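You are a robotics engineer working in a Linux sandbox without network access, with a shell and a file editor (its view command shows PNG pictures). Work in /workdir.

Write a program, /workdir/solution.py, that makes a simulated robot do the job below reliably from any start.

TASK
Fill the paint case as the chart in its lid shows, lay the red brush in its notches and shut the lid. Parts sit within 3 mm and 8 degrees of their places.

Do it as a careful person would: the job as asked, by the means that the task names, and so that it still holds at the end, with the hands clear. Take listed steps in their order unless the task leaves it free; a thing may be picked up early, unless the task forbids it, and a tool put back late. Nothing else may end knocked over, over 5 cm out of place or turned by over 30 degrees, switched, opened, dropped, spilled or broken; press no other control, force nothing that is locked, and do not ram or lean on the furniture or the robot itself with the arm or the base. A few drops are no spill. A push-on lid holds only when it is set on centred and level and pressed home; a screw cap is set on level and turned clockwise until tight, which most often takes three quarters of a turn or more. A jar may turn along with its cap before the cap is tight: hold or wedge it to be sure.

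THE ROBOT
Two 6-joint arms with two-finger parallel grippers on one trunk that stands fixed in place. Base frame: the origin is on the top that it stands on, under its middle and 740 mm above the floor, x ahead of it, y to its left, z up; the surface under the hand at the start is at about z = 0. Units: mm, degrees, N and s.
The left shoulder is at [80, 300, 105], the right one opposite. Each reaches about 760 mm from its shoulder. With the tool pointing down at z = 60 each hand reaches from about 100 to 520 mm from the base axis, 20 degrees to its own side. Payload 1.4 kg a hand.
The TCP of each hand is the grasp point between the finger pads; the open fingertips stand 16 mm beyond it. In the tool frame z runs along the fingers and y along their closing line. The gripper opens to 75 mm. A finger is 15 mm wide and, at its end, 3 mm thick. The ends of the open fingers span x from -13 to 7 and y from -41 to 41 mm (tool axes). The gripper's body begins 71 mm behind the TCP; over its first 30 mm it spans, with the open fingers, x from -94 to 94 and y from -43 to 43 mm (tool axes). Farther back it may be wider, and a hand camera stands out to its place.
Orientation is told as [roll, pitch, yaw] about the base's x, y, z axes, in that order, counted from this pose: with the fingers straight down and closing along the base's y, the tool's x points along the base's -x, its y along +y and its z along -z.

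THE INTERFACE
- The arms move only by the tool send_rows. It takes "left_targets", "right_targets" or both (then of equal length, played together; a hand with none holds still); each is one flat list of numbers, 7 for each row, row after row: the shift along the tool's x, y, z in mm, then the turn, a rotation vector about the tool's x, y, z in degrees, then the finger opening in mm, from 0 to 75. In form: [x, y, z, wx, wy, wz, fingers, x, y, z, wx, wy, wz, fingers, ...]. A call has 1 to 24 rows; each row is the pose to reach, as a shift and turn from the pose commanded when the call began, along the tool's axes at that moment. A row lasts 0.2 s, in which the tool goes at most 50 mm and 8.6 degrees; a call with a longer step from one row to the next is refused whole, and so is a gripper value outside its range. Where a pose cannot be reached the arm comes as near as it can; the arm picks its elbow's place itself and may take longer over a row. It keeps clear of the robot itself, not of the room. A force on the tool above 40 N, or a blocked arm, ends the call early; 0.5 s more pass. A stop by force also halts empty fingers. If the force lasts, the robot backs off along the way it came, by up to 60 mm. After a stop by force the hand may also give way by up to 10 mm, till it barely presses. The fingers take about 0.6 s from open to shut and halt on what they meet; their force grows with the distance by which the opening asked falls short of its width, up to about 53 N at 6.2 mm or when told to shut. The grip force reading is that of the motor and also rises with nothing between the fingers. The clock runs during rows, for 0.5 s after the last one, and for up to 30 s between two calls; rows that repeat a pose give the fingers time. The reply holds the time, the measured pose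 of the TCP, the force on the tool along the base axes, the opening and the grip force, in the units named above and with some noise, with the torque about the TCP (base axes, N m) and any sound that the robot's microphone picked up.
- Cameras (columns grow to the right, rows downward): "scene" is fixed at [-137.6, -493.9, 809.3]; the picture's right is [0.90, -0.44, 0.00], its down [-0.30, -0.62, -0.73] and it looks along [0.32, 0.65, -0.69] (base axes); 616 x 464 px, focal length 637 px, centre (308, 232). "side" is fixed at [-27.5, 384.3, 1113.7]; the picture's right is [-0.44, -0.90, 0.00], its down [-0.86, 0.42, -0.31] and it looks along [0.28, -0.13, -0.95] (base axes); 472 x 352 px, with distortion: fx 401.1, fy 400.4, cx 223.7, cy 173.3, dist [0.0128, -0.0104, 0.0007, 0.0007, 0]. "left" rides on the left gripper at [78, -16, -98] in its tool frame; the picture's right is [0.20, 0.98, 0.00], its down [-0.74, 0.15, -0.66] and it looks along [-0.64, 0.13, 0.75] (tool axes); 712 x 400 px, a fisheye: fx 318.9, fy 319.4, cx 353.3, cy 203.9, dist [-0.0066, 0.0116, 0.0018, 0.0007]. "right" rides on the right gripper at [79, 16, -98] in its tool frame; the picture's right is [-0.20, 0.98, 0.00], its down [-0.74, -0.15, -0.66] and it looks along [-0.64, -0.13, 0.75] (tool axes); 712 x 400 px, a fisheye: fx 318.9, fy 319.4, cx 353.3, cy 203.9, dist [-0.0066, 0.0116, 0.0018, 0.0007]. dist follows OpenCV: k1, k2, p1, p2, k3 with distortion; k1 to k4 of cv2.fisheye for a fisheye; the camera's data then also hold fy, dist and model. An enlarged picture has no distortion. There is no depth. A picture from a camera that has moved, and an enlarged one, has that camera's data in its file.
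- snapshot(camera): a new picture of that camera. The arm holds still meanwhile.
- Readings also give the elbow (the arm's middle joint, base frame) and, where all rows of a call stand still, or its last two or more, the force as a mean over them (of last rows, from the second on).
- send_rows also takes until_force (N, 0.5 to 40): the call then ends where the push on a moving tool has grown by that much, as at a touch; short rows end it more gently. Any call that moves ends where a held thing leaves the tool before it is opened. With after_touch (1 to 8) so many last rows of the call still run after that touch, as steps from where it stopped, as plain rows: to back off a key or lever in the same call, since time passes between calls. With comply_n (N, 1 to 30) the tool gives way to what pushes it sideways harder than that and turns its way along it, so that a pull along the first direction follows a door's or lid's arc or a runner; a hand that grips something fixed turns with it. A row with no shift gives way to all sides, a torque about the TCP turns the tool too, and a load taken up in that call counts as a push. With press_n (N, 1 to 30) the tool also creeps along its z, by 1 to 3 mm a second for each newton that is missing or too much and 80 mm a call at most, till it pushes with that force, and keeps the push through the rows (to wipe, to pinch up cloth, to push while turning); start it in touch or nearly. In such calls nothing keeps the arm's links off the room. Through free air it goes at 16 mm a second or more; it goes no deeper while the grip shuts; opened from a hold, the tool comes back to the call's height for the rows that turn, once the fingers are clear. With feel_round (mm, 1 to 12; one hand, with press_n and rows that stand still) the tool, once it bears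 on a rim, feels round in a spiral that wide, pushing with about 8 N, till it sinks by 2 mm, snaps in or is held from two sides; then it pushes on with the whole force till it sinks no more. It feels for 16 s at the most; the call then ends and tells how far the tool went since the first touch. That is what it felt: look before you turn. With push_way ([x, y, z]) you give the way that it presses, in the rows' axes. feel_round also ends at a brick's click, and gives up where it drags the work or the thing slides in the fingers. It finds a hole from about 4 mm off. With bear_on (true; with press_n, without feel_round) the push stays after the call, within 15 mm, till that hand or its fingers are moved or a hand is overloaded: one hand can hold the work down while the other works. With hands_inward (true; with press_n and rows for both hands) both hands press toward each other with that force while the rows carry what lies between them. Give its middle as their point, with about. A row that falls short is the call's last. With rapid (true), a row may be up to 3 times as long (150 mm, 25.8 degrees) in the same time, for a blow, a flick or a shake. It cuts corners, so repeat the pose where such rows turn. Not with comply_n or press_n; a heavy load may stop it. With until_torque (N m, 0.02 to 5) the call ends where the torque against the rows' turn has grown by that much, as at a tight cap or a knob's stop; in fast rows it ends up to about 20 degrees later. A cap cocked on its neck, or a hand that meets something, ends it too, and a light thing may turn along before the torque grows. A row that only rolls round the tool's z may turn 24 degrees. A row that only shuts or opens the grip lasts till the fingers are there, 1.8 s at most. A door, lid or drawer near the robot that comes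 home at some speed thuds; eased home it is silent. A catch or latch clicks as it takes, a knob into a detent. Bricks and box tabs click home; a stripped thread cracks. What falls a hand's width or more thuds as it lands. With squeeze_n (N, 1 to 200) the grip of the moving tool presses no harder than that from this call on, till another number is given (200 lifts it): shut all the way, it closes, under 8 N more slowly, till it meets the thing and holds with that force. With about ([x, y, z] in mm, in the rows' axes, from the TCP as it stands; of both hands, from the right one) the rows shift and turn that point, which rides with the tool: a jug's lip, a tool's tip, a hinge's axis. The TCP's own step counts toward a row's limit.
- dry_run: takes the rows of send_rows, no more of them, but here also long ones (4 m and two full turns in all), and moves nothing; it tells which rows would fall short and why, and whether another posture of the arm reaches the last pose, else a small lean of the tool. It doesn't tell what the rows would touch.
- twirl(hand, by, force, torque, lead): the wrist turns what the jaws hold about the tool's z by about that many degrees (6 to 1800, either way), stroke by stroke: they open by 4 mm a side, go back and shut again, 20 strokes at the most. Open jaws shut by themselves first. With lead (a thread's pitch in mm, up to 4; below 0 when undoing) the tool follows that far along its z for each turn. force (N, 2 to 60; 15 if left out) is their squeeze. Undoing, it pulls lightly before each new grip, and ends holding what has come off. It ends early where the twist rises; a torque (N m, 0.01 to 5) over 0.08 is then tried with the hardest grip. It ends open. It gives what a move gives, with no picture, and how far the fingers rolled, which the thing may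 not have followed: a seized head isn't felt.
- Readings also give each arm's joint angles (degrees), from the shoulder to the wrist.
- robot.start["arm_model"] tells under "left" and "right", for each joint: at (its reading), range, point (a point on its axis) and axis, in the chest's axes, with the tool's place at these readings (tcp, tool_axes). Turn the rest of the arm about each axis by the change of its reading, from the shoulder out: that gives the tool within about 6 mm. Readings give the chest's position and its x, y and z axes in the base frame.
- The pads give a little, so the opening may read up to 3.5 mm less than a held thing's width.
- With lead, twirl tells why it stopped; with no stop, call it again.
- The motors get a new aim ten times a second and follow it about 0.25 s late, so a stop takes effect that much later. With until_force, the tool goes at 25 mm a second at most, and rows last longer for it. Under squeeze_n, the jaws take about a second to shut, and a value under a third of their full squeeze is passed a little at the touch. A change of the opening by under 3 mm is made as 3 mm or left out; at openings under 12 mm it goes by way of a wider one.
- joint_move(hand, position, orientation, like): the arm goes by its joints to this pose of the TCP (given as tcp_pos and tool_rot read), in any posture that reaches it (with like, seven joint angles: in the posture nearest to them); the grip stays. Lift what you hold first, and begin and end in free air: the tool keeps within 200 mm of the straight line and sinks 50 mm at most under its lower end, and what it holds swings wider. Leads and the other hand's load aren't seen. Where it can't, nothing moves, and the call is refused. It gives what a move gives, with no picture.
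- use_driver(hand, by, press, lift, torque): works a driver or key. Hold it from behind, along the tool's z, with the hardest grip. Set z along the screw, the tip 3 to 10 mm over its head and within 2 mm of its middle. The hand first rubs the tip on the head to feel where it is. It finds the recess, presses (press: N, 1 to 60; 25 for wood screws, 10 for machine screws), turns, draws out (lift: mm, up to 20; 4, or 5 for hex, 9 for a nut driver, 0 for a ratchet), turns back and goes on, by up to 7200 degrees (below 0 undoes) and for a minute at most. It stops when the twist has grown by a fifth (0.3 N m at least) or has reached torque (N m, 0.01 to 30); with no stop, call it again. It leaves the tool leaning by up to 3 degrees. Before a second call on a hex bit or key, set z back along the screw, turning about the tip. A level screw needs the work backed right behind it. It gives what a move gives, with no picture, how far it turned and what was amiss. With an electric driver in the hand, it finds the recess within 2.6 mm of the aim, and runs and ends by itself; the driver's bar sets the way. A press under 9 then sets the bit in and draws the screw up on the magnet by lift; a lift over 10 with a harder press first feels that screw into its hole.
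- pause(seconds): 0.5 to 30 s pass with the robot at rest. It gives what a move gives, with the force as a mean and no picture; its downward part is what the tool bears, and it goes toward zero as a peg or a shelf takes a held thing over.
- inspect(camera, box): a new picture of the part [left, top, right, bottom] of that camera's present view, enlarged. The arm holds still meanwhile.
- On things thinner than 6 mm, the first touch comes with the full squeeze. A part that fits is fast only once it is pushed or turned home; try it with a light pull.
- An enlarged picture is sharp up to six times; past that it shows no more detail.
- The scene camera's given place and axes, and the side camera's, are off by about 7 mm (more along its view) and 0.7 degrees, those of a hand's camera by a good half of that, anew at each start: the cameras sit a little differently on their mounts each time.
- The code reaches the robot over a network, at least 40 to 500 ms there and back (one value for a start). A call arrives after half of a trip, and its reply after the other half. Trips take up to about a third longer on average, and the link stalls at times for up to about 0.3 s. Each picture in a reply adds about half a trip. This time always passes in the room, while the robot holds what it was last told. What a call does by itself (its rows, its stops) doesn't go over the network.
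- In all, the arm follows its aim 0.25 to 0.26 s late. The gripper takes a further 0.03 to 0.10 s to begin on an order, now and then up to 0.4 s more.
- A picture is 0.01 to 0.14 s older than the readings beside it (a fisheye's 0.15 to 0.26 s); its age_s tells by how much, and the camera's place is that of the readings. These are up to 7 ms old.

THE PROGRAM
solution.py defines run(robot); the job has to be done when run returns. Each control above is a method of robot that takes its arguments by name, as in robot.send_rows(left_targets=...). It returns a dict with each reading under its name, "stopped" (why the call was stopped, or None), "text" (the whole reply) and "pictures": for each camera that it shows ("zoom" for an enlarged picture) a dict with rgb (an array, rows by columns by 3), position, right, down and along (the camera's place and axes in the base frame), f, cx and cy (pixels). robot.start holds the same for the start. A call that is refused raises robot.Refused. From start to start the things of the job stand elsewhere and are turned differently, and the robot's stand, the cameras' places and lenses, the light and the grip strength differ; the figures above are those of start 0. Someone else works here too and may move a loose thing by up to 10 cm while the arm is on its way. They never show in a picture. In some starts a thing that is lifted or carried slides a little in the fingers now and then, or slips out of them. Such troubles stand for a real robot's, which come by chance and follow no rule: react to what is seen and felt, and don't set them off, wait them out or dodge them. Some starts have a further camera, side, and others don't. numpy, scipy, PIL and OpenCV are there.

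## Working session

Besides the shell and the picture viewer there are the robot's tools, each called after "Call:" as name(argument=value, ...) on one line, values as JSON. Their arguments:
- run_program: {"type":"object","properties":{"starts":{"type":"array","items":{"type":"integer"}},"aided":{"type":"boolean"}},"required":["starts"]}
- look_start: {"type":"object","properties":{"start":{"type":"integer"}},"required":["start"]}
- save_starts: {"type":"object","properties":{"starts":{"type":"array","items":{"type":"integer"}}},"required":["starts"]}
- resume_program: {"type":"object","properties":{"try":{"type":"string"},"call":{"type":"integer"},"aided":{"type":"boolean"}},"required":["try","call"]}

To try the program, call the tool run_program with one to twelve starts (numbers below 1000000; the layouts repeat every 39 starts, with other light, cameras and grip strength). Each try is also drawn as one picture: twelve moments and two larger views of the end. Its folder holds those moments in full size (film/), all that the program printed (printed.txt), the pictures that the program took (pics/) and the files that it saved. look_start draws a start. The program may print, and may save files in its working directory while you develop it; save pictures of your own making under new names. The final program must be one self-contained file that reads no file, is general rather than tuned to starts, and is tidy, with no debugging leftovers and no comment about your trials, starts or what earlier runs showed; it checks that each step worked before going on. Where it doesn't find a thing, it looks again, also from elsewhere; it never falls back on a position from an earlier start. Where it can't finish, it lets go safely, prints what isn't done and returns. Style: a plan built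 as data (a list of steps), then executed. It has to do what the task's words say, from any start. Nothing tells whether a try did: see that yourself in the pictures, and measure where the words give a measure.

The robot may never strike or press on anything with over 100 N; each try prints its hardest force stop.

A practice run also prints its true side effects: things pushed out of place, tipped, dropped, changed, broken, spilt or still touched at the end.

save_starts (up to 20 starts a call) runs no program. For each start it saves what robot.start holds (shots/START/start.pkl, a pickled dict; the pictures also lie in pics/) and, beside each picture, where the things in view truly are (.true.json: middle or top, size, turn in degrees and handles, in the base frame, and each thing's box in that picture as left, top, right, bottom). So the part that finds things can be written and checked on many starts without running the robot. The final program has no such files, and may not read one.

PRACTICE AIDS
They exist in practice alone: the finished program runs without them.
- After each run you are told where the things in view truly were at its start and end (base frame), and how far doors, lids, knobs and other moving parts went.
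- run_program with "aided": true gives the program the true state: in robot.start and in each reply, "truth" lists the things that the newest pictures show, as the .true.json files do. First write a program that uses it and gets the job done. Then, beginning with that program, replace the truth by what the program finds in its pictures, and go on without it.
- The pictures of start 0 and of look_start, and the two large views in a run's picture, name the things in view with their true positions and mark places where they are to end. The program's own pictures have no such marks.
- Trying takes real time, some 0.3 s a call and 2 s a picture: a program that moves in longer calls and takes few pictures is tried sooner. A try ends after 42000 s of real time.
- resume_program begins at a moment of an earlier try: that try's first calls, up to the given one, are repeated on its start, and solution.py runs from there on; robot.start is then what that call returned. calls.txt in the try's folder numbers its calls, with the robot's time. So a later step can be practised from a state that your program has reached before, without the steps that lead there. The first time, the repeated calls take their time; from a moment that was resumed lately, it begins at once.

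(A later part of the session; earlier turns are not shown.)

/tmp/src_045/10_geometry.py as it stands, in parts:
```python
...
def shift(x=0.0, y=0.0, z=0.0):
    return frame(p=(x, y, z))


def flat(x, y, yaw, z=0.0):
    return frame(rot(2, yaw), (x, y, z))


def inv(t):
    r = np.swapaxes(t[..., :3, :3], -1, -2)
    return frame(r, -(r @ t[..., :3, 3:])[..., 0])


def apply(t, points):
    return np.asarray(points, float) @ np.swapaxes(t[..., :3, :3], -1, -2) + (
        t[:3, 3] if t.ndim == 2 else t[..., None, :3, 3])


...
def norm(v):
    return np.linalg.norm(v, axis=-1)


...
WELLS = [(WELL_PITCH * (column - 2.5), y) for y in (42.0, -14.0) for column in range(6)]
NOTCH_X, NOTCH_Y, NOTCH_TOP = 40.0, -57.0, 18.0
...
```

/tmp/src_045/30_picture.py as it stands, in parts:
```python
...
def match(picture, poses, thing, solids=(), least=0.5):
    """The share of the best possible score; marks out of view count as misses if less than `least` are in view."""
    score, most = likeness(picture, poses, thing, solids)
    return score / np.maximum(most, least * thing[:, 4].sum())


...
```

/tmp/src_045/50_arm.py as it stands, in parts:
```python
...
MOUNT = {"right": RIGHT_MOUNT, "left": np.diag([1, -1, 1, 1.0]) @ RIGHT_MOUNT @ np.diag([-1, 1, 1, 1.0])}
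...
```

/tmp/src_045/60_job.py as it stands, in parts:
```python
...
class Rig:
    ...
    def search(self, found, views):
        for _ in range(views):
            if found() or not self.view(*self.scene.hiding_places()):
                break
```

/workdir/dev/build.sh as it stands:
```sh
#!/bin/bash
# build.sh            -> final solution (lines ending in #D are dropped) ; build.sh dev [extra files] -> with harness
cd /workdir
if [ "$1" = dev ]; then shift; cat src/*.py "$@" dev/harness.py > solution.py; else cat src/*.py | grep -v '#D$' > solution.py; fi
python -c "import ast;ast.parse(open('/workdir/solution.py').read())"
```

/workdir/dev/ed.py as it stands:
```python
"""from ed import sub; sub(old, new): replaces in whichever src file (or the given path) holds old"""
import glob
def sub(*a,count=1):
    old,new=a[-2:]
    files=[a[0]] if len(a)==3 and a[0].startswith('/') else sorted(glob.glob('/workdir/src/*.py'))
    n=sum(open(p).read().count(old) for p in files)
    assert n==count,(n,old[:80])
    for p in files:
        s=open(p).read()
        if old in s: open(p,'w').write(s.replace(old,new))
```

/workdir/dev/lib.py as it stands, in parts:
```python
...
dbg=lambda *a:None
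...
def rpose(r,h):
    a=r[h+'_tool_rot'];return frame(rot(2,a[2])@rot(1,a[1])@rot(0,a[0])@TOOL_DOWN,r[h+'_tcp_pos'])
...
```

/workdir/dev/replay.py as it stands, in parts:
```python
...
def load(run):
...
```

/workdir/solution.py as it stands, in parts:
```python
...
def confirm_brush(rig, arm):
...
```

```bash
cd /workdir/dev; cat > t71.py <<'E'
from lib import *
import re
rows=[]
for d in sorted(glob.glob('/workdir/runs/0[34]*_*')):
    run=d.split('/')[3]
    if int(run[:3])<39: continue
    L=pickle.load(open(d+'/log.pkl','rb')); last=None; side=None
    def true(k):
        T=L[k][2].get('truth') or []
        b=[t for t in T if t['name']=='watercolour brush']; c=[t for t in T if t['name']=='paint case']; P=[t['centre'] for t in T if t['name']=='paint pan' and t['centre'][2]==14]
        if not(b and c): return None
        C=flat(*c[0]['centre'][:2],c[0]['yaw'])@shift(0,-2)
        if len(P)>5:
            p=apply(inv(C),np.array(P))[:,:2]; w=np.array(WELLS); w=w[norm(p[:,None]-w).argmin(1)]
            A=np.zeros((2*len(p),3)); A[0::2,0]=1; A[1::2,1]=1; A[0::2,2]=-w[:,1]; A[1::2,2]=w[:,0]
            s=np.linalg.lstsq(A,(p-w).ravel(),rcond=None)[0]; C=C@flat(s[0],s[1],np.degrees(s[2]))
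        return apply(inv(C),b[0]['centre'])[:2]-(0,NOTCH_Y)
    for l in open(d+'/dbg.txt'):
        m=re.search(r'lay_in_notches (\w+)',l)
        if m: side=m[1]
        m=re.search(r'brush off \[(.*?)\]',l)
        if m: last=float(m[1].split()[0])
        m=re.match(r'\[(\d+) .*laid \[(.*?)\] \[(.*?)\]',l)
        if m:
            k=int(m[1]); t=true(k)
            if t is None: continue
            j=k
            while side+'_tcp_pos' not in L[j][2]: j-=1
            c=[t for t in L[k][2]['truth'] if t['name']=='paint case'][0]
            eye=apply(inv(flat(*c['centre'][:2],c['yaw'])),(rpose(L[j][2],side)@MOUNT[side])[:3,3])-(0,-59,15)
            rows.append([run,k,t[0],t[1],float(m[3].split()[0]),float(m[2].split()[0]),last,eye[0],eye[2],False])
    if rows and rows[-1][0]==run: rows[-1][-1]=True
pickle.dump(rows,open('/tmp/brush.pkl','wb'))
A=np.array([r[2:] for r in rows],float); fin=A[:,-1]>0
print(len(A),'final |true along| pct',np.percentile(abs(A[fin,0]),[50,80,90,95,100]),'across',np.percentile(abs(A[fin,1]),[50,90,100]))
s=np.sign(A[:,5]); el=np.degrees(np.arctan2(A[:,6],abs(A[:,5])))
for sg in (1,-1):
  for lo,hi in ((0,45),(45,55),(55,65),(65,90)):
    m=(s==sg)&(el>lo)&(el<=hi)
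    if m.any(): print(sg,lo,hi,m.sum(),'true %.1f+-%.1f'%(A[m,0].mean(),A[m,0].std()),'seen-true %.1f+-%.1f'%((A[m,2]-A[m,0]).mean(),(A[m,2]-A[m,0]).std()),'free-true %.1f+-%.1f'%((A[m,3]-A[m,0]).mean(),(A[m,3]-A[m,0]).std()))
for r,e in zip(rows,el):
    if r[-1] and abs(r[2])>1.6: print(r[0],'true %.1f %.1f seen %.1f free %.1f before %.1f eye %.0f el %.0f'%(*r[2:8],e))
E
OMP_NUM_THREADS=1 python t71.py
```

```text
92 final |true along| pct [0.76 1.2  1.48 1.98 2.57] across [0.41 1.14 1.49]
1 0 45 23 true 1.3+-1.7 seen-true 0.6+-1.7 free-true 0.8+-1.7
1 45 55 23 true 0.4+-1.8 seen-true 0.4+-0.4 free-true -0.3+-2.9
1 55 65 17 true 0.4+-1.8 seen-true 0.2+-0.3 free-true 0.1+-1.1
1 65 90 9 true 0.4+-2.4 seen-true -0.3+-0.5 free-true -0.2+-0.5
-1 0 45 3 true -2.0+-1.2 seen-true -1.4+-0.4 free-true 0.1+-1.6
-1 45 55 10 true -0.5+-1.6 seen-true -0.4+-0.5 free-true -0.1+-0.5
-1 65 90 7 true -0.4+-2.0 seen-true -0.7+-0.4 free-true -0.6+-0.5
039_start136 true -2.6 0.0 seen -1.4 free -1.2 before -0.2 eye 123 el 42
043_start271 true 2.1 0.3 seen 1.8 free 1.8 before 0.5 eye 54 el 74
044_start290 true 1.9 -0.2 seen 1.3 free 1.4 before 0.3 eye 39 el 79
044_start308 true -2.0 1.2 seen -1.0 free -0.7 before -0.5 eye 94 el 53
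045_start271 true -2.6 0.9 seen -1.7 free -1.4 before -0.5 eye 111 el 48
```

```bash
cd /workdir/dev; cat > /tmp/e1.py <<'E'
from ed import sub
sub('''    scene.brush_laid = in_notches and np.hypot(along, across) < 2.2
''','''    scene.brush_laid = in_notches and abs(along) < min(1.1 + 0.25 * len(scene.brush_drifts), 2.4)
''')
sub('''def confirm_brush(rig, arm):
''','''def confirm_brush(rig, arm):
    """The notches leave the brush free lengthwise. The first layings are asked to be well within the limit."""
''')
E
PYTHONPATH=. python /tmp/e1.py; python - <<'E'
import pickle,numpy as np
R=pickle.load(open('/tmp/brush.pkl','rb')); s=np.array([abs(r[4]) for r in R if r[-1]]); print(len(s),[(t,int((s>t).sum())) for t in (1.2,1.35,1.6,1.85)])
E
cd ..; dev/build.sh; rm -rf /tmp/src_046; cp -r src /tmp/src_046; wc -l solution.py; grep -nE "dbg|#D|truth|start [0-9]|open\(|pickle|\.save|imwrite" solution.py | head; awk 'length>120' solution.py | wc -l; python -m pyflakes solution.py 2>&1 | head; sed -n 1,32p solution.py; grep -nE "^\s*#" solution.py | grep -v -- "-----" | cut -c1-150
```

```text
63 [(1.2, 17), (1.35, 14), (1.6, 8), (1.85, 5)]
3197 solution.py
2847:def leave_lid_open(rig, fork):
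2986:        leave_lid_open(rig, fork)
3098:            leave_lid_open(rig, fork)
0
python3.13: No module named pyflakes
"""Fill a paint case as the chart in its lid shows, lay the brush in its notches and shut the lid.

The things are found by fitting models of them to the pictures. The hands' cameras also teach the arms' joint offsets,
and guide each part into its place. PLAN, at the end, lists the steps; execute() works through them.
"""
import itertools
from contextlib import suppress
from dataclasses import dataclass, field
from functools import cache, cached_property, partial

import cv2
import numpy as np
from scipy import ndimage
from scipy.optimize import linear_sum_assignment
from scipy.spatial.transform import Rotation

# ---------------------------------------------------------------------------
# Frames
# ---------------------------------------------------------------------------

TOOL_DOWN = np.diag([-1.0, 1.0, -1.0])
HERE, HALF_TURN = np.eye(4), np.diag([-1.0, -1.0, 1.0, 1.0])


def rot(axis, degrees):
    """Rotation matrices about a base axis (0, 1, 2); degrees may be an array."""
    a = np.radians(np.asarray(degrees, float))
    i, j = (axis + 1) % 3, (axis + 2) % 3
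    m = np.zeros(a.shape + (3, 3))
    m[..., axis, axis] = 1
    m[..., i, i] = m[..., j, j] = np.cos(a)
    m[..., j, i] = np.sin(a)
18:# Frames
117:# The things of the job (mm). The case's x runs along its hinge, its y toward it.
159:# The arms
224:# A finger's sections: z, its front and back x, and its thickness there.
253:# Obstacles
344:# The arms refuse to bring a hand nearer to their stands than this.
502:# Pictures
642:# Rough search: a thing is a set of marks, rows of point, kind, gain if it matches and loss if not
690:# Fine fit: a thing is a set of edges, rows of point, direction, outward direction and kind
791:# How the things look
942:# The table top
1024:# Finding things in a picture
1306:# Driving one arm
1387:            # The case has been moved, perhaps a while ago, so what it has taught is doubted again.
1547:# The parts that are moved
1777:# What is known of the things
2038:# Getting about and looking round
2221:# Choosing how to move a part
2225:# Between these heights a hand's camera comes to see the wells, and what it holds, too flat.
2227:# A pan's lean does not show from straight above, but from a line of sight that rises by this much.
2353:# Picking up and putting down
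2488:# Putting parts into the case
2700:# Turning the lid
2704:# Frames on the lid's rim, with y pointing inward, at which it may be taken; each with its liking.
2886:# The steps of the job
3132:# The plan
```

```bash
cd /workdir/dev; python - <<'E'
import pickle,numpy as np
R=pickle.load(open('/tmp/brush.pkl','rb'))
for r in R:
    if abs(r[4]-r[2])>1.2: print(r[0],r[1],'true %.1f %.1f seen %.1f free %.1f before %.1f eye %.0f %.0f'%tuple(r[2:9]),'final'*r[-1])
E
cat > t72.py <<'E'
import ast,builtins,sys
src=open('/workdir/solution.py').read(); tree=ast.parse(src)
defs={}
for n in ast.walk(tree):
    if isinstance(n,(ast.FunctionDef,ast.ClassDef)): defs[n.name]=n.lineno
for n in tree.body:
    if isinstance(n,ast.Assign):
        for t in ast.walk(n):
            if isinstance(t,ast.Name) and isinstance(t.ctx,ast.Store) and t.id.isupper(): defs[t.id]=n.lineno
used={n.id for n in ast.walk(tree) if isinstance(n,ast.Name) and isinstance(n.ctx,ast.Load)}|{n.attr for n in ast.walk(tree) if isinstance(n,ast.Attribute)}
print('unused',[k for k in defs if k not in used and not k.startswith('__')])
G={}; exec(compile(src,'s','exec'),G)
import dis,types
def walk(c):
    for i in dis.get_instructions(c):
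        if i.opname=='LOAD_GLOBAL' and i.argval not in G and not hasattr(builtins,i.argval): print('undefined',i.argval,c.co_name)
    for k in c.co_consts:
        if isinstance(k,types.CodeType): walk(k)
walk(compile(src,'s','exec'))
E
python t72.py
```

```text
040_start179 521 true -0.8 0.3 seen -2.1 free -2.0 before -0.2 eye -34 166 
041_start196 585 true -0.6 0.2 seen 1.0 free 1.0 before -0.8 eye 126 86 final
041_start200 562 true -2.4 -0.5 seen -4.2 free 0.0 before 0.1 eye -129 106 
041_start205 503 true -0.4 0.8 seen -1.9 free -1.7 before 0.1 eye -125 105 final
041_start212 574 true 4.6 -0.1 seen 6.0 free 6.0 before 1.0 eye 129 103 
041_start212 695 true 4.9 0.1 seen 7.2 free 7.2 before 0.4 eye 132 105 
041_start212 698 true 4.9 0.1 seen 6.4 free 6.9 before 0.4 eye 154 168 
041_start217 661 true 0.1 -0.1 seen 1.3 free 1.8 before 0.0 eye 123 109 final
042_start212 653 true 2.1 0.2 seen 4.2 free 4.2 before 0.5 eye 128 102 
043_start290 635 true 1.9 -0.1 seen 3.3 free 3.2 before 0.7 eye 127 97 
043_start290 706 true -0.1 0.9 seen -6.8 free -6.8 before 0.7 eye 123 98 
unused ['run']
```

```bash
cd /workdir; sed -i 's/min(1.1 + 0.25 \* len(scene.brush_drifts), 2.4)/min(1.35 + 0.25 * len(scene.brush_drifts), 2.4)/' src/62_carry.py; dev/build.sh; grep -n "brush_drifts" solution.py | cut -c1-150; python dev/t72.py; rm -rf /tmp/src_046; cp -r src /tmp/src_046; cp solution.py /tmp/solution_046.py; md5sum solution.py
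```

```text
1792:        self.brush_aim, self.brush_drifts = 0.0, []
2657:    scene.brush_aim, height = -sum(scene.brush_drifts) / (len(scene.brush_drifts) + 0.5), 14.0
2693:        scene.brush_drifts.append(np.clip(along - scene.brush_aim, -8, 8))
2694:    scene.brush_laid = in_notches and abs(along) < min(1.35 + 0.25 * len(scene.brush_drifts), 2.4)
unused ['run']
e52704402c7cf0a5fc15bacfefea0e7a  solution.py
```

Call:
run_program(starts=[1000,1001,1002,1003,1004,1005,1006,1007,1008,1009,1010,1011])

```text
start 1000: the program ran to its end; ended at 1094 s after 548 calls; force stops 0; side effects: none; picture: runs/046_start1000/film.png
truly, at the start (base frame, mm): paint case middle [395.0, 144.0, 9.0], turned 178.0 degrees; paint pan middle [399.0, 271.0, 8.0], turned -121.0 degrees; paint pan middle [132.0, 142.0, 8.0], turned 86.0 degrees; paint pan middle [143.0, 440.0, 8.0], turned 146.0 degrees; paint pan middle [599.0, 37.0, 8.0], turned -121.0 degrees; paint pan middle [234.0, 427.0, 8.0], turned 42.0 degrees; paint pan middle [432.0, 332.0, 8.0], turned -15.0 degrees; paint pan middle [436.0, 561.0, 8.0], turned 83.0 degrees; paint pan middle [362.0, -20.0, 8.0], turned 177.0 degrees; paint pan middle [94.0, -91.0, 8.0], turned -9.0 degrees; paint pan middle [228.0, -198.0, 8.0], turned 61.0 degrees; paint pan middle [228.0, 371.0, 8.0], turned -64.0 degrees; paint pan middle [343.0, 444.0, 8.0], turned -81.0 degrees; watercolour brush middle [427.0, -95.0, 18.0], turned -98.0 degrees; brush rest middle [427.0, -95.0, 10.0], turned -98.0 degrees; paint case lid middle [390.0, 21.0, 84.0], turned to 112.0 degrees (shut 0.0, open 112.0)
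truly, at the end (base frame, mm): paint case middle [395.0, 145.0, 9.0], turned 177.0 degrees; paint pan middle [480.0, 101.0, 14.0], turned 177.0 degrees; paint pan middle [445.0, 103.0, 14.0], turned 177.0 degrees; paint pan middle [410.0, 105.0, 14.0], turned 177.0 degrees; paint pan middle [375.0, 107.0, 14.0], turned 177.0 degrees; paint pan middle [340.0, 108.0, 14.0], turned -3.0 degrees; paint pan middle [305.0, 110.0, 14.0], turned -3.0 degrees; paint pan middle [482.0, 158.0, 14.0], turned -3.0 degrees; paint pan middle [448.0, 159.0, 14.0], turned -3.0 degrees; paint pan middle [413.0, 161.0, 14.0], turned -3.0 degrees; paint pan middle [378.0, 162.0, 14.0], turned 177.0 degrees; paint pan middle [343.0, 164.0, 14.0], turned -3.0 degrees; paint pan middle [308.0, 166.0, 14.0], turned 177.0 degrees; watercolour brush middle [397.0, 205.0, 15.0], turned 178.0 degrees; paint case lid middle [395.0, 148.0, 25.0], turned to -0.0 degrees (shut 0.0, open 112.0); brush rest middle [429.0, -95.0, 10.0], turned -97.0 degrees
truly, parts that move: paint case lid turns from 0 (shut) to 112 (open) degrees: 112 at the start, -0 to 112 on the way, -0 at the end
The case is filled, the brush laid in and the lid shut.

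start 1001: the program ran to its end; ended at 1136 s after 539 calls; force stops 0; side effects: none; picture: runs/046_start1001/film.png
truly, at the start (base frame, mm): paint case middle [345.0, -123.0, 9.0], turned -91.0 degrees; paint pan middle [478.0, -173.0, 8.0], turned -41.0 degrees; paint pan middle [152.0, -189.0, 8.0], turned -75.0 degrees; paint pan middle [195.0, -122.0, 8.0], turned -12.0 degrees; paint pan middle [249.0, -520.0, 8.0], turned -104.0 degrees; paint pan middle [403.0, 117.0, 8.0], turned -173.0 degrees; paint pan middle [306.0, 309.0, 8.0], turned 90.0 degrees; paint pan middle [446.0, 249.0, 8.0], turned 57.0 degrees; paint pan middle [270.0, -360.0, 8.0], turned 154.0 degrees; paint pan middle [218.0, -440.0, 8.0], turned 95.0 degrees; paint pan middle [461.0, -387.0, 8.0], turned -114.0 degrees; paint pan middle [206.0, 154.0, 8.0], turned 54.0 degrees; paint pan middle [285.0, 79.0, 8.0], turned 32.0 degrees; watercolour brush middle [354.0, -352.0, 18.0], turned -58.0 degrees; brush rest middle [354.0, -352.0, 10.0], turned -58.0 degrees; paint case lid middle [468.0, -125.0, 84.0], turned to 112.0 degrees (shut 0.0, open 112.0)
truly, at the end (base frame, mm): paint case middle [344.0, -123.0, 9.0], turned -91.0 degrees; paint pan middle [385.0, -36.0, 14.0], turned 90.0 degrees; paint pan middle [384.0, -71.0, 14.0], turned -91.0 degrees; paint pan middle [384.0, -106.0, 14.0], turned 89.0 degrees; paint pan middle [383.0, -141.0, 14.0], turned 89.0 degrees; paint pan middle [383.0, -176.0, 14.0], turned 89.0 degrees; paint pan middle [382.0, -211.0, 14.0], turned 89.0 degrees; paint pan middle [329.0, -35.0, 14.0], turned -90.0 degrees; paint pan middle [328.0, -70.0, 14.0], turned 89.0 degrees; paint pan middle [328.0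, -106.0, 14.0], turned -91.0 degrees; paint pan middle [327.0, -141.0, 14.0], turned -91.0 degrees; paint pan middle [327.0, -175.0, 14.0], turned 90.0 degrees; paint pan middle [326.0, -210.0, 14.0], turned 89.0 degrees; watercolour brush middle [285.0, -123.0, 15.0], turned -91.0 degrees; brush rest middle [354.0, -352.0, 10.0], turned -58.0 degrees; paint case lid middle [341.0, -123.0, 25.0], turned to -0.0 degrees (shut 0.0, open 112.0)
truly, parts that move: paint case lid turns from 0 (shut) to 112 (open) degrees: 112 at the start, -0 to 112 on the way, -0 at the end
fetch out pans from behind the lid: the lid is not between the fingers
fetch out pans from behind the lid: the pan was not where it had been
The case is filled, the brush laid in and the lid shut.

start 1002: the program ran to its end; ended at 1286 s after 633 calls; force stops 0; side effects: none; picture: runs/046_start1002/film.png
truly, at the start (base frame, mm): paint case middle [357.0, -121.0, 9.0], turned -88.0 degrees; paint pan middle [269.0, -521.0, 8.0], turned 41.0 degrees; paint pan middle [517.0, -294.0, 8.0], turned 63.0 degrees; paint pan middle [88.0, -20.0, 8.0], turned 16.0 degrees; paint pan middle [302.0, -391.0, 8.0], turned 121.0 degrees; paint pan middle [368.0, 98.0, 8.0], turned -87.0 degrees; paint pan middle [145.0, -36.0, 8.0], turned 15.0 degrees; paint pan middle [240.0, -434.0, 8.0], turned -124.0 degrees; paint pan middle [225.0, -280.0, 8.0], turned -115.0 degrees; paint pan middle [222.0, -39.0, 8.0], turned 81.0 degrees; paint pan middle [229.0, 115.0, 8.0], turned -100.0 degrees; paint pan middle [82.0, 102.0, 8.0], turned 10.0 degrees; watercolour brush middle [385.0, -351.0, 18.0], turned -118.0 degrees; brush rest middle [385.0, -351.0, 10.0], turned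 -118.0 degrees; paint case lid middle [480.0, -116.0, 84.0], turned to 112.0 degrees (shut 0.0, open 112.0); leaflet middle [603.0, 158.0, 133.0], turned -88.0 degrees
truly, at the end (base frame, mm): paint case middle [355.0, -121.0, 9.0], turned -87.0 degrees; paint pan middle [391.0, -31.0, 14.0], turned 93.0 degrees; paint pan middle [393.0, -67.0, 14.0], turned -87.0 degrees; paint pan middle [394.0, -101.0, 14.0], turned 93.0 degrees; paint pan middle [396.0, -136.0, 14.0], turned -87.0 degrees; paint pan middle [398.0, -171.0, 14.0], turned -87.0 degrees; paint pan middle [399.0, -206.0, 14.0], turned -87.0 degrees; paint pan middle [335.0, -34.0, 14.0], turned 93.0 degrees; paint pan middle [337.0, -69.0, 14.0], turned -87.0 degrees; paint pan middle [338.0, -104.0, 14.0], turned -87.0 degrees; paint pan middle [340.0, -139.0, 14.0], turned 93.0 degrees; paint pan middle [342.0, -174.0, 14.0], turned -87.0 degrees; paint pan middle [343.0, -209.0, 14.0], turned 93.0 degrees; watercolour brush middle [297.0, -124.0, 15.0], turned -87.0 degrees; brush rest middle [386.0, -352.0, 10.0], turned -117.0 degrees; paint case lid middle [353.0, -121.0, 25.0], turned to -0.0 degrees (shut 0.0, open 112.0)
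truly, parts that move: paint case lid turns from 0 (shut) to 112 (open) degrees: 112 at the start, -0 to 112 on the way, -0 at the end
find the pans and the brush: the right arm fell short of its aim
fetch out pans from behind the lid: the lid is not between the fingers
fetch out pans from behind the lid: stopped in row 4 (right hand): the held thing left the tool; the commanded pose is now the measured one
fetch out pans from behind the lid: the lid cannot be held aside
fill well 1 of the back row: the pan was not where it had been
The case is filled, the brush laid in and the lid shut.

start 1003: the program ran to its end; ended at 1198 s after 630 calls; force stops 0; side effects: none; picture: runs/046_start1003/film.png
truly, at the start (base frame, mm): paint case middle [353.0, -49.0, 9.0], turned 167.0 degrees; paint pan middle [215.0, -390.0, 8.0], turned 76.0 degrees; paint pan middle [587.0, -293.0, 8.0], turned -153.0 degrees; paint pan middle [320.0, 240.0, 8.0], turned 51.0 degrees; paint pan middle [176.0, -250.0, 8.0], turned -84.0 degrees; paint pan middle [344.0, 387.0, 8.0], turned -122.0 degrees; paint pan middle [332.0, 300.0, 8.0], turned -144.0 degrees; paint pan middle [358.0, 148.0, 8.0], turned -32.0 degrees; paint pan middle [242.0, -316.0, 8.0], turned 128.0 degrees; paint pan middle [509.0, -287.0, 8.0], turned 83.0 degrees; paint pan middle [227.0, 101.0, 8.0], turned -180.0 degrees; paint pan middle [444.0, 184.0, 8.0], turned -143.0 degrees; paint pan middle [113.0, 127.0, 8.0], turned -165.0 degrees; watercolour brush middle [545.0, -177.0, 18.0], turned -90.0 degrees; paint case lid middle [325.0, -169.0, 84.0], turned to 112.0 degrees (shut 0.0, open 112.0); leaflet middle [590.0, 294.0, 133.0], turned -93.0 degrees
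truly, at the end (base frame, mm): paint case middle [352.0, -48.0, 9.0], turned 167.0 degrees; paint pan middle [428.0, -107.0, 14.0], turned 167.0 degrees; paint pan middle [394.0, -99.0, 14.0], turned 167.0 degrees; paint pan middle [360.0, -91.0, 14.0], turned -14.0 degrees; paint pan middle [326.0, -83.0, 14.0], turned -13.0 degrees; paint pan middle [292.0, -75.0, 14.0], turned 167.0 degrees; paint pan middle [258.0, -67.0, 14.0], turned 167.0 degrees; paint pan middle [441.0, -52.0, 14.0], turned -13.0 degrees; paint pan middle [407.0, -44.0, 14.0], turned 167.0 degrees; paint pan middle [373.0, -37.0, 14.0], turned -14.0 degrees; paint pan middle [339.0, -28.0, 14.0], turned 166.0 degrees; paint pan middle [304.0, -20.0, 14.0], turned 167.0 degrees; paint pan middle [270.0, -12.0, 14.0], turned -13.0 degrees; watercolour brush middle [366.0, 9.0, 15.0], turned 167.0 degrees; leaflet middle [590.0, 294.0, 133.0], turned -93.0 degrees; leaflet middle [309.0, 220.0, -197.0], turned -90.0 degrees
truly, parts that move: paint case lid turns from 0 (shut) to 112 (open) degrees: 112 at the start, -0 to 112 on the way, -0 at the end
fill well 6 of the front row: the pan did not go into its well
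The case is filled, the brush laid in and the lid shut.

start 1004: the program ran to its end; ended at 869 s after 501 calls; force stops 0; side effects: none; picture: runs/046_start1004/film.png
truly, at the start (base frame, mm): paint case middle [345.0, -142.0, 9.0], turned -88.0 degrees; paint pan middle [201.0, -291.0, 8.0], turned -130.0 degrees; paint pan middle [323.0, -391.0, 8.0], turned 172.0 degrees; paint pan middle [132.0, 100.0, 8.0], turned -172.0 degrees; paint pan middle [141.0, -402.0, 8.0], turned -16.0 degrees; paint pan middle [347.0, 38.0, 8.0], turned -45.0 degrees; paint pan middle [190.0, -132.0, 8.0], turned 170.0 degrees; paint pan middle [421.0, 210.0, 8.0], turned -60.0 degrees; paint pan middle [73.0, -470.0, 8.0], turned -118.0 degrees; paint pan middle [234.0, -373.0, 8.0], turned -1.0 degrees; paint pan middle [504.0, -261.0, 8.0], turned 162.0 degrees; paint pan middle [426.0, 113.0, 8.0], turned 46.0 degrees; paint pan middle [263.0, 156.0, 8.0], turned 95.0 degrees; watercolour brush middle [396.0, -404.0, 18.0], turned -77.0 degrees; brush rest middle [396.0, -404.0, 10.0], turned -77.0 degrees; paint case lid middle [468.0, -137.0, 84.0], turned to 112.0 degrees (shut 0.0, open 112.0)
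truly, at the end (base frame, mm): paint case middle [345.0, -143.0, 9.0], turned -88.0 degrees; paint pan middle [381.0, -54.0, 14.0], turned -88.0 degrees; paint pan middle [383.0, -88.0, 14.0], turned -87.0 degrees; paint pan middle [384.0, -124.0, 14.0], turned -88.0 degrees; paint pan middle [385.0, -159.0, 14.0], turned 92.0 degrees; paint pan middle [387.0, -194.0, 14.0], turned 92.0 degrees; paint pan middle [389.0, -228.0, 14.0], turned -88.0 degrees; paint pan middle [325.0, -56.0, 14.0], turned -87.0 degrees; paint pan middle [327.0, -91.0, 14.0], turned -87.0 degrees; paint pan middle [328.0, -126.0, 14.0], turned 93.0 degrees; paint pan middle [329.0, -161.0, 14.0], turned -88.0 degrees; paint pan middle [331.0, -196.0, 14.0], turned 92.0 degrees; paint pan middle [333.0, -231.0, 14.0], turned 92.0 degrees; watercolour brush middle [286.0, -145.0, 15.0], turned -87.0 degrees; brush rest middle [396.0, -404.0, 10.0], turned -77.0 degrees; paint case lid middle [342.0, -143.0, 25.0], turned to -0.0 degrees (shut 0.0, open 112.0)
truly, parts that move: paint case lid turns from 0 (shut) to 112 (open) degrees: 112 at the start, -0 to 112 on the way, -0 at the end
The case is filled, the brush laid in and the lid shut.

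start 1005: the program ran to its end; ended at 853 s after 436 calls; force stops 0; side effects: none; picture: runs/046_start1005/film.png
truly, at the start (base frame, mm): paint case middle [343.0, 199.0, 9.0], turned -89.0 degrees; paint pan middle [110.0, -47.0, 8.0], turned -78.0 degrees; paint pan middle [252.0, -88.0, 8.0], turned -76.0 degrees; paint pan middle [228.0, 403.0, 8.0], turned 179.0 degrees; paint pan middle [434.0, -78.0, 8.0], turned -165.0 degrees; paint pan middle [381.0, 361.0, 8.0], turned -127.0 degrees; paint pan middle [404.0, 525.0, 8.0], turned -76.0 degrees; paint pan middle [293.0, 491.0, 8.0], turned 109.0 degrees; paint pan middle [200.0, 218.0, 8.0], turned -100.0 degrees; paint pan middle [271.0, -240.0, 8.0], turned -132.0 degrees; paint pan middle [217.0, 172.0, 8.0], turned -80.0 degrees; paint pan middle [213.0, 301.0, 8.0], turned 53.0 degrees; paint pan middle [145.0, 547.0, 8.0], turned 101.0 degrees; watercolour brush middle [327.0, -52.0, 18.0], turned -117.0 degrees; paint case lid middle [466.0, 201.0, 84.0], turned to 112.0 degrees (shut 0.0, open 112.0); brush rest middle [327.0, -52.0, 10.0], turned -117.0 degrees
truly, at the end (base frame, mm): paint case middle [343.0, 199.0, 9.0], turned -89.0 degrees; paint pan middle [381.0, 287.0, 14.0], turned -89.0 degrees; paint pan middle [382.0, 253.0, 14.0], turned -89.0 degrees; paint pan middle [382.0, 217.0, 14.0], turned 92.0 degrees; paint pan middle [383.0, 182.0, 14.0], turned -89.0 degrees; paint pan middle [383.0, 147.0, 14.0], turned 91.0 degrees; paint pan middle [384.0, 112.0, 14.0], turned 91.0 degrees; paint pan middle [325.0, 286.0, 14.0], turned -89.0 degrees; paint pan middle [326.0, 251.0, 14.0], turned -89.0 degrees; paint pan middle [326.0, 217.0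, 14.0], turned 91.0 degrees; paint pan middle [327.0, 181.0, 14.0], turned -89.0 degrees; paint pan middle [327.0, 146.0, 14.0], turned 91.0 degrees; paint pan middle [328.0, 111.0, 14.0], turned -89.0 degrees; watercolour brush middle [284.0, 198.0, 15.0], turned -88.0 degrees; paint case lid middle [340.0, 199.0, 25.0], turned to -0.0 degrees (shut 0.0, open 112.0); brush rest middle [327.0, -52.0, 10.0], turned -116.0 degrees
truly, parts that move: paint case lid turns from 0 (shut) to 112 (open) degrees: 112 at the start, -0 to 112 on the way, -0 at the end
fill well 3 of the front row: the pan was not where it had been
fill well 3 of the front row: the pan was not where it had been
The case is filled, the brush laid in and the lid shut.

start 1006: the program ran to its end; ended at 894 s after 498 calls; force stops 0; side effects: none; picture: runs/046_start1006/film.png
truly, at the start (base frame, mm): paint case middle [342.0, -141.0, 9.0], turned -93.0 degrees; paint pan middle [229.0, -531.0, 8.0], turned 134.0 degrees; paint pan middle [466.0, -186.0, 8.0], turned 90.0 degrees; paint pan middle [365.0, 37.0, 8.0], turned -89.0 degrees; paint pan middle [180.0, -187.0, 8.0], turned -165.0 degrees; paint pan middle [291.0, 67.0, 8.0], turned 135.0 degrees; paint pan middle [216.0, 81.0, 8.0], turned -120.0 degrees; paint pan middle [441.0, 220.0, 8.0], turned 2.0 degrees; paint pan middle [195.0, -313.0, 8.0], turned 125.0 degrees; paint pan middle [512.0, -314.0, 8.0], turned 164.0 degrees; paint pan middle [167.0, -73.0, 8.0], turned 136.0 degrees; paint pan middle [390.0, 129.0, 8.0], turned 127.0 degrees; paint pan middle [248.0, 218.0, 8.0], turned 76.0 degrees; watercolour brush middle [341.0, -361.0, 18.0], turned -100.0 degrees; brush rest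 middle [341.0, -361.0, 10.0], turned -100.0 degrees; paint case lid middle [465.0, -148.0, 84.0], turned to 112.0 degrees (shut 0.0, open 112.0)
truly, at the end (base frame, mm): paint case middle [342.0, -142.0, 9.0], turned -93.0 degrees; paint pan middle [387.0, -57.0, 14.0], turned -93.0 degrees; paint pan middle [385.0, -92.0, 14.0], turned -93.0 degrees; paint pan middle [383.0, -127.0, 14.0], turned -93.0 degrees; paint pan middle [381.0, -162.0, 14.0], turned -93.0 degrees; paint pan middle [379.0, -197.0, 14.0], turned 86.0 degrees; paint pan middle [377.0, -232.0, 14.0], turned 87.0 degrees; paint pan middle [331.0, -53.0, 14.0], turned -93.0 degrees; paint pan middle [329.0, -88.0, 14.0], turned -94.0 degrees; paint pan middle [327.0, -124.0, 14.0], turned -93.0 degrees; paint pan middle [325.0, -159.0, 14.0], turned 87.0 degrees; paint pan middle [323.0, -193.0, 14.0], turned 87.0 degrees; paint pan middle [321.0, -229.0, 14.0], turned 87.0 degrees; watercolour brush middle [284.0, -139.0, 15.0], turned -93.0 degrees; brush rest middle [341.0, -361.0, 10.0], turned -100.0 degrees; paint case lid middle [339.0, -142.0, 25.0], turned to -0.0 degrees (shut 0.0, open 112.0)
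truly, parts that move: paint case lid turns from 0 (shut) to 112 (open) degrees: 112 at the start, -0 to 112 on the way, -0 at the end
The case is filled, the brush laid in and the lid shut.

start 1007: the program ran to its end; ended at 953 s after 537 calls; force stops 0; side effects: none; picture: runs/046_start1007/film.png
truly, at the start (base frame, mm): paint case middle [338.0, 206.0, 9.0], turned -179.0 degrees; paint pan middle [202.0, 45.0, 8.0], turned 35.0 degrees; paint pan middle [335.0, -102.0, 8.0], turned 112.0 degrees; paint pan middle [218.0, 489.0, 8.0], turned 108.0 degrees; paint pan middle [221.0, -25.0, 8.0], turned -77.0 degrees; paint pan middle [212.0, 558.0, 8.0], turned -13.0 degrees; paint pan middle [421.0, 462.0, 8.0], turned -51.0 degrees; paint pan middle [281.0, 417.0, 8.0], turned 60.0 degrees; paint pan middle [593.0, 62.0, 8.0], turned -108.0 degrees; paint pan middle [187.0, -226.0, 8.0], turned -83.0 degrees; paint pan middle [283.0, -3.0, 8.0], turned 55.0 degrees; paint pan middle [194.0, 430.0, 8.0], turned -32.0 degrees; paint pan middle [337.0, 534.0, 8.0], turned 29.0 degrees; watercolour brush middle [432.0, -97.0, 18.0], turned -69.0 degrees; brush rest middle [432.0, -97.0, 10.0], turned -69.0 degrees; paint case lid middle [341.0, 83.0, 84.0], turned to 112.0 degrees (shut 0.0, open 112.0)
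truly, at the end (base frame, mm): paint case middle [338.0, 207.0, 9.0], turned -179.0 degrees; paint pan middle [426.0, 169.0, 14.0], turned -179.0 degrees; paint pan middle [392.0, 168.0, 14.0], turned -179.0 degrees; paint pan middle [356.0, 167.0, 14.0], turned 1.0 degrees; paint pan middle [321.0, 167.0, 14.0], turned 1.0 degrees; paint pan middle [287.0, 166.0, 14.0], turned 2.0 degrees; paint pan middle [252.0, 165.0, 14.0], turned -179.0 degrees; paint pan middle [425.0, 225.0, 14.0], turned 1.0 degrees; paint pan middle [390.0, 224.0, 14.0], turned -179.0 degrees; paint pan middle [355.0, 223.0, 14.0], turned 1.0 degrees; paint pan middle [320.0, 223.0, 14.0], turned 2.0 degrees; paint pan middle [286.0, 222.0, 14.0], turned 1.0 degrees; paint pan middle [250.0, 221.0, 14.0], turned 1.0 degrees; watercolour brush middle [337.0, 266.0, 15.0], turned -178.0 degrees; paint case lid middle [338.0, 209.0, 25.0], turned to -0.0 degrees (shut 0.0, open 112.0); brush rest middle [434.0, -97.0, 10.0], turned -70.0 degrees
truly, parts that move: paint case lid turns from 0 (shut) to 112 (open) degrees: 112 at the start, -0 to 112 on the way, -0 at the end
fill well 3 of the front row: the pan was not where it had been
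lay the brush in its notches: the brush was not where it had been
The case is filled, the brush laid in and the lid shut.

start 1008: the program ran to its end; ended at 927 s after 502 calls; force stops 0; side effects: none; picture: runs/046_start1008/film.png
truly, at the start (base frame, mm): paint case middle [301.0, 201.0, 9.0], turned -144.0 degrees; paint pan middle [455.0, -29.0, 8.0], turned -45.0 degrees; paint pan middle [210.0, 24.0, 8.0], turned 119.0 degrees; paint pan middle [526.0, 335.0, 8.0], turned 97.0 degrees; paint pan middle [-15.0, 143.0, 8.0], turned 147.0 degrees; paint pan middle [565.0, 291.0, 8.0], turned -103.0 degrees; paint pan middle [540.0, 479.0, 8.0], turned 100.0 degrees; paint pan middle [495.0, 247.0, 8.0], turned 138.0 degrees; paint pan middle [100.0, -61.0, 8.0], turned 125.0 degrees; paint pan middle [180.0, -114.0, 8.0], turned 121.0 degrees; paint pan middle [149.0, -11.0, 8.0], turned 55.0 degrees; paint pan middle [628.0, 413.0, 8.0], turned -153.0 degrees; paint pan middle [327.0, 467.0, 8.0], turned 2.0 degrees; watercolour brush middle [320.0, -43.0, 18.0], turned -125.0 degrees; paint case lid middle [373.0, 101.0, 84.0], turned to 112.0 degrees (shut 0.0, open 112.0); brush rest middle [320.0, -43.0, 10.0], turned -125.0 degrees
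truly, at the end (base frame, mm): paint case middle [301.0, 201.0, 9.0], turned -144.0 degrees; paint pan middle [395.0, 219.0, 14.0], turned 36.0 degrees; paint pan middle [366.0, 199.0, 14.0], turned -144.0 degrees; paint pan middle [338.0, 179.0, 14.0], turned -144.0 degrees; paint pan middle [310.0, 159.0, 14.0], turned -145.0 degrees; paint pan middle [282.0, 138.0, 14.0], turned -144.0 degrees; paint pan middle [253.0, 118.0, 14.0], turned 35.0 degrees; paint pan middle [363.0, 265.0, 14.0], turned -144.0 degrees; paint pan middle [334.0, 245.0, 14.0], turned -144.0 degrees; paint pan middle [305.0, 224.0, 14.0], turned -144.0 degrees; paint pan middle [277.0, 204.0, 14.0], turned -144.0 degrees; paint pan middle [249.0, 184.0, 14.0], turned -144.0 degrees; paint pan middle [220.0, 163.0, 14.0], turned 36.0 degrees; watercolour brush middle [268.0, 250.0, 15.0], turned -144.0 degrees; paint case lid middle [299.0, 203.0, 25.0], turned to -0.0 degrees (shut 0.0, open 112.0); brush rest middle [321.0, -43.0, 10.0], turned -125.0 degrees
truly, parts that move: paint case lid turns from 0 (shut) to 112 (open) degrees: 112 at the start, -0 to 112 on the way, -0 at the end
The case is filled, the brush laid in and the lid shut.

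start 1009: the program ran to its end; ended at 820 s after 449 calls; force stops 0; side effects: none; picture: runs/046_start1009/film.png
truly, at the start (base frame, mm): paint case middle [326.0, -19.0, 9.0], turned -93.0 degrees; paint pan middle [274.0, -335.0, 8.0], turned 106.0 degrees; paint pan middle [306.0, -180.0, 8.0], turned -68.0 degrees; paint pan middle [140.0, -53.0, 8.0], turned -95.0 degrees; paint pan middle [121.0, -163.0, 8.0], turned 175.0 degrees; paint pan middle [336.0, 311.0, 8.0], turned 148.0 degrees; paint pan middle [159.0, -111.0, 8.0], turned 102.0 degrees; paint pan middle [359.0, 140.0, 8.0], turned 107.0 degrees; paint pan middle [180.0, 9.0, 8.0], turned 19.0 degrees; paint pan middle [217.0, -182.0, 8.0], turned -133.0 degrees; paint pan middle [584.0, -122.0, 8.0], turned 120.0 degrees; paint pan middle [103.0, 128.0, 8.0], turned -111.0 degrees; paint pan middle [258.0, 177.0, 8.0], turned 44.0 degrees; watercolour brush middle [437.0, -249.0, 18.0], turned -96.0 degrees; brush rest middle [437.0, -249.0, 10.0], turned -96.0 degrees; leaflet middle [572.0, 239.0, 133.0], turned -93.0 degrees
truly, at the end (base frame, mm): paint case middle [325.0, -19.0, 9.0], turned -93.0 degrees; paint pan middle [370.0, 66.0, 14.0], turned -93.0 degrees; paint pan middle [368.0, 31.0, 14.0], turned -93.0 degrees; paint pan middle [366.0, -4.0, 14.0], turned -93.0 degrees; paint pan middle [364.0, -39.0, 14.0], turned -94.0 degrees; paint pan middle [362.0, -74.0, 14.0], turned 88.0 degrees; paint pan middle [360.0, -109.0, 14.0], turned 87.0 degrees; paint pan middle [314.0, 69.0, 14.0], turned 87.0 degrees; paint pan middle [312.0, 34.0, 14.0], turned -93.0 degrees; paint pan middle [310.0, -1.0, 14.0], turned -93.0 degrees; paint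 pan middle [308.0, -36.0, 14.0], turned -93.0 degrees; paint pan middle [306.0, -71.0, 14.0], turned -93.0 degrees; paint pan middle [304.0, -106.0, 14.0], turned -93.0 degrees; watercolour brush middle [267.0, -16.0, 15.0], turned -93.0 degrees; brush rest middle [439.0, -249.0, 10.0], turned -95.0 degrees; leaflet middle [572.0, 239.0, 133.0], turned -93.0 degrees
truly, parts that move: paint case lid turns from 0 (shut) to 112 (open) degrees: 112 at the start, -0 to 112 on the way, -0 at the end
The case is filled, the brush laid in and the lid shut.

start 1010: the program ran to its end; ended at 1222 s after 576 calls; force stops 0; side effects: none; picture: runs/046_start1010/film.png
truly, at the start (base frame, mm): paint case middle [282.0, 85.0, 9.0], turned -131.0 degrees; paint pan middle [20.0, -143.0, 8.0], turned 138.0 degrees; paint pan middle [369.0, -75.0, 8.0], turned -45.0 degrees; paint pan middle [410.0, 182.0, 8.0], turned -122.0 degrees; paint pan middle [359.0, -198.0, 8.0], turned 51.0 degrees; paint pan middle [407.0, 423.0, 8.0], turned 38.0 degrees; paint pan middle [541.0, 468.0, 8.0], turned -114.0 degrees; paint pan middle [480.0, 24.0, 8.0], turned -87.0 degrees; paint pan middle [98.0, -140.0, 8.0], turned -172.0 degrees; paint pan middle [36.0, 151.0, 8.0], turned -104.0 degrees; paint pan middle [-118.0, -24.0, 8.0], turned 161.0 degrees; paint pan middle [463.0, 194.0, 8.0], turned 36.0 degrees; paint pan middle [318.0, 293.0, 8.0], turned 30.0 degrees; watercolour brush middle [191.0, -141.0, 18.0], turned -135.0 degrees; paint case lid middle [375.0, 5.0, 84.0], turned to 112.0 degrees (shut 0.0, open 112.0); brush rest middle [191.0, -141.0, 10.0], turned -135.0 degrees
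truly, at the end (base frame, mm): paint case middle [282.0, 85.0, 9.0], turned -131.0 degrees; paint pan middle [369.0, 125.0, 14.0], turned -131.0 degrees; paint pan middle [347.0, 99.0, 14.0], turned 50.0 degrees; paint pan middle [324.0, 72.0, 14.0], turned 50.0 degrees; paint pan middle [301.0, 45.0, 14.0], turned 50.0 degrees; paint pan middle [278.0, 19.0, 14.0], turned 50.0 degrees; paint pan middle [255.0, -8.0, 14.0], turned 49.0 degrees; paint pan middle [327.0, 161.0, 14.0], turned -130.0 degrees; paint pan middle [304.0, 135.0, 14.0], turned -130.0 degrees; paint pan middle [281.0, 109.0, 14.0], turned 50.0 degrees; paint pan middle [258.0, 82.0, 14.0], turned 49.0 degrees; paint pan middle [235.0, 56.0, 14.0], turned 49.0 degrees; paint pan middle [213.0, 29.0, 14.0], turned -131.0 degrees; watercolour brush middle [238.0, 124.0, 15.0], turned -130.0 degrees; brush rest middle [192.0, -142.0, 10.0], turned -135.0 degrees; paint case lid middle [280.0, 87.0, 25.0], turned to -0.0 degrees (shut 0.0, open 112.0)
truly, parts that move: paint case lid turns from 0 (shut) to 112 (open) degrees: 112 at the start, -0 to 112 on the way, -0 at the end
The case is filled, the brush laid in and the lid shut.

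start 1011: the program ran to its end; ended at 973 s after 520 calls; force stops 0; side effects: none; picture: runs/046_start1011/film.png
truly, at the start (base frame, mm): paint case middle [438.0, -31.0, 9.0], turned -13.0 degrees; paint pan middle [157.0, 4.0, 8.0], turned 54.0 degrees; paint pan middle [176.0, -134.0, 8.0], turned 140.0 degrees; paint pan middle [343.0, 324.0, 8.0], turned 109.0 degrees; paint pan middle [178.0, -208.0, 8.0], turned 77.0 degrees; paint pan middle [245.0, 353.0, 8.0], turned -16.0 degrees; paint pan middle [386.0, 140.0, 8.0], turned 59.0 degrees; paint pan middle [206.0, 199.0, 8.0], turned -86.0 degrees; paint pan middle [199.0, -52.0, 8.0], turned 100.0 degrees; paint pan middle [441.0, -386.0, 8.0], turned 64.0 degrees; paint pan middle [295.0, -195.0, 8.0], turned 167.0 degrees; paint pan middle [330.0, 213.0, 8.0], turned 161.0 degrees; paint pan middle [451.0, 264.0, 8.0], turned 42.0 degrees; watercolour brush middle [387.0, -266.0, 18.0], turned -82.0 degrees; brush rest middle [387.0, -266.0, 10.0], turned -82.0 degrees; leaflet middle [611.0, 331.0, 133.0], turned -88.0 degrees
truly, at the end (base frame, mm): paint case middle [438.0, -31.0, 9.0], turned -13.0 degrees; paint pan middle [361.0, 27.0, 14.0], turned 168.0 degrees; paint pan middle [395.0, 20.0, 14.0], turned -12.0 degrees; paint pan middle [430.0, 12.0, 14.0], turned 167.0 degrees; paint pan middle [464.0, 4.0, 14.0], turned 168.0 degrees; paint pan middle [498.0, -3.0, 14.0], turned 167.0 degrees; paint pan middle [532.0, -11.0, 14.0], turned 167.0 degrees; paint pan middle [349.0, -27.0, 14.0], turned -13.0 degrees; paint pan middle [384.0, -35.0, 14.0], turned -13.0 degrees; paint pan middle [418.0, -43.0, 14.0], turned -12.0 degrees; paint pan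 middle [452.0, -51.0, 14.0], turned 168.0 degrees; paint pan middle [486.0, -58.0, 14.0], turned -12.0 degrees; paint pan middle [520.0, -66.0, 14.0], turned 168.0 degrees; watercolour brush middle [426.0, -89.0, 15.0], turned -13.0 degrees; brush rest middle [387.0, -266.0, 10.0], turned -82.0 degrees; leaflet middle [611.0, 331.0, 133.0], turned -88.0 degrees
truly, parts that move: paint case lid turns from 0 (shut) to 112 (open) degrees: 112 at the start, -0 to 112 on the way, -0 at the end
fill well 6 of the front row: the pan does not sit in its well
The case is filled, the brush laid in and the lid shut.
```

```bash
cd /workdir; ls runs/046_start1003; cat > dev/t73.py <<'E'
import numpy as np
D={1000:(177,"480 101 445 103 410 105 375 107 340 108 305 110 482 158 448 159 413 161 378 162 343 164 308 166","397 205 178"),
1001:(-91,"385 -36 384 -71 384 -106 383 -141 383 -176 382 -211 329 -35 328 -70 328 -106 327 -141 327 -175 326 -210","285 -123 -91"),
1002:(-87,"391 -31 393 -67 394 -101 396 -136 398 -171 399 -206 335 -34 337 -69 338 -104 340 -139 342 -174 343 -209","297 -124 -87"),
1003:(167,"428 -107 394 -99 360 -91 326 -83 292 -75 258 -67 441 -52 407 -44 373 -37 339 -28 304 -20 270 -12","366 9 167"),
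1004:(-88,"381 -54 383 -88 384 -124 385 -159 387 -194 389 -228 325 -56 327 -91 328 -126 329 -161 331 -196 333 -231","286 -145 -87"),
1005:(-89,"381 287 382 253 382 217 383 182 383 147 384 112 325 286 326 251 326 217 327 181 327 146 328 111","284 198 -88"),
1006:(-93,"387 -57 385 -92 383 -127 381 -162 379 -197 377 -232 331 -53 329 -88 327 -124 325 -159 323 -193 321 -229","284 -139 -93"),
1007:(-179,"426 169 392 168 356 167 321 167 287 166 252 165 425 225 390 224 355 223 320 223 286 222 250 221","337 266 -178"),
1008:(-144,"395 219 366 199 338 179 310 159 282 138 253 118 363 265 334 245 305 224 277 204 249 184 220 163","268 250 -144"),
1009:(-93,"370 66 368 31 366 -4 364 -39 362 -74 360 -109 314 69 312 34 310 -1 308 -36 306 -71 304 -106","267 -16 -93"),
1010:(-131,"369 125 347 99 324 72 301 45 278 19 255 -8 327 161 304 135 281 109 258 82 235 56 213 29","238 124 -130"),
1011:(-13,"361 27 395 20 430 12 464 4 498 -3 532 -11 349 -27 384 -35 418 -43 452 -51 486 -58 520 -66","426 -89 -13")}
C={1000:(395,145),1001:(344,-123),1002:(355,-121),1003:(352,-48),1004:(345,-143),1005:(343,199),1006:(342,-142),1007:(338,207),1008:(301,201),1009:(325,-19),1010:(282,85),1011:(438,-31)}
from lib import WELLS,NOTCH_Y
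W=np.array(WELLS)@(1,1j)+-2j
for s,(yaw,p,b) in D.items():
    P=np.array(p.split(),float).reshape(-1,2)@(1,1j); b=np.array(b.split(),float); c=complex(*C[s]); r=np.exp(1j*np.radians(yaw))
    e=abs((P-c)/r-W).max()
    r2=((P-P.mean())*np.conj(W-W.mean())).sum(); r2/=abs(r2); c2=P.mean()-r2*W.mean(); o=(complex(*b[:2])-c2)/r2-(NOTCH_Y-2)*1j
    print(s,'worst pan %.1f mm | brush along %.1f across %.1f turn %.0f'%(e,o.real,o.imag,(b[2]-yaw+180)%360-180))
E
cd dev; python t73.py; cd ..; grep -l -- "-197" shots/*/pics/*.true.json 2>/dev/null | head -5; python - <<'E'
import pickle,glob
seen=set()
for d in sorted(glob.glob('/workdir/runs/0[34]*_*/log.pkl'))[::-1][:60]:
    L=pickle.load(open(d,'rb'))
    for k,(n,kw,r) in enumerate(L):
        t=[t for t in r.get('truth',[]) if t['name']=='leaflet' and t['centre'][2]<0]
        if t: print(d.split('/')[3],'first at call',k,t[0]['centre']); break
E
```

```text
calls.txt
film
film.png
pics
printed.txt
solution.py
1000 worst pan 2.0 mm | brush along 0.4 across -0.4 turn 1
1001 worst pan 1.0 mm | brush along 0.9 across 0.5 turn 0
1002 worst pan 1.0 mm | brush along 0.6 across 0.7 turn 0
1003 worst pan 0.8 mm | brush along -0.6 across 0.4 turn 0
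1004 worst pan 1.4 mm | brush along -0.4 across 0.1 turn 1
1005 worst pan 1.0 mm | brush along 0.0 across 0.5 turn 1
1006 worst pan 0.9 mm | brush along 0.3 across 0.9 turn 0
1007 worst pan 0.9 mm | brush along -0.2 across -0.0 turn 1
1008 worst pan 1.1 mm | brush along -1.8 across 0.3 turn 0
1009 worst pan 0.6 mm | brush along -0.0 across 0.9 turn 0
1010 worst pan 0.8 mm | brush along -1.0 across 0.2 turn 1
1011 worst pan 1.0 mm | brush along 0.8 across -0.3 turn 0
045_start232 first at call 22 [259.0, -230.0, -197.0]
044_start269 first at call 27 [91.0, -63.0, -197.0]
043_start329 first at call 47 [309.0, -280.0, -197.0]
043_start269 first at call 27 [445.0, 291.0, -197.0]
043_start253 first at call 110 [259.0, 370.0, -197.0]
042_start232 first at call 19 [259.0, -230.0, -197.0]
042_start230 first at call 23 [91.0, -63.0, -197.0]
042_start212 first at call 30 [309.0, -280.0, -197.0]
041_start212 first at call 29 [309.0, -280.0, -197.0]
041_start196 first at call 272 [309.0, -280.0, -197.0]
041_start195 first at call 152 [259.0, 470.0, -197.0]
040_start194 first at call 23 [309.0, 320.0, -197.0]
040_start192 first at call 103 [309.0, -280.0, -197.0]
040_start183 first at call 27 [309.0, -380.0, -197.0]
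039_start162 first at call 30 [309.0, -280.0, -197.0]
039_start142 first at call 138 [309.0, 420.0, -197.0]
039_start135 first at call 127 [309.0, -180.0, -197.0]
```

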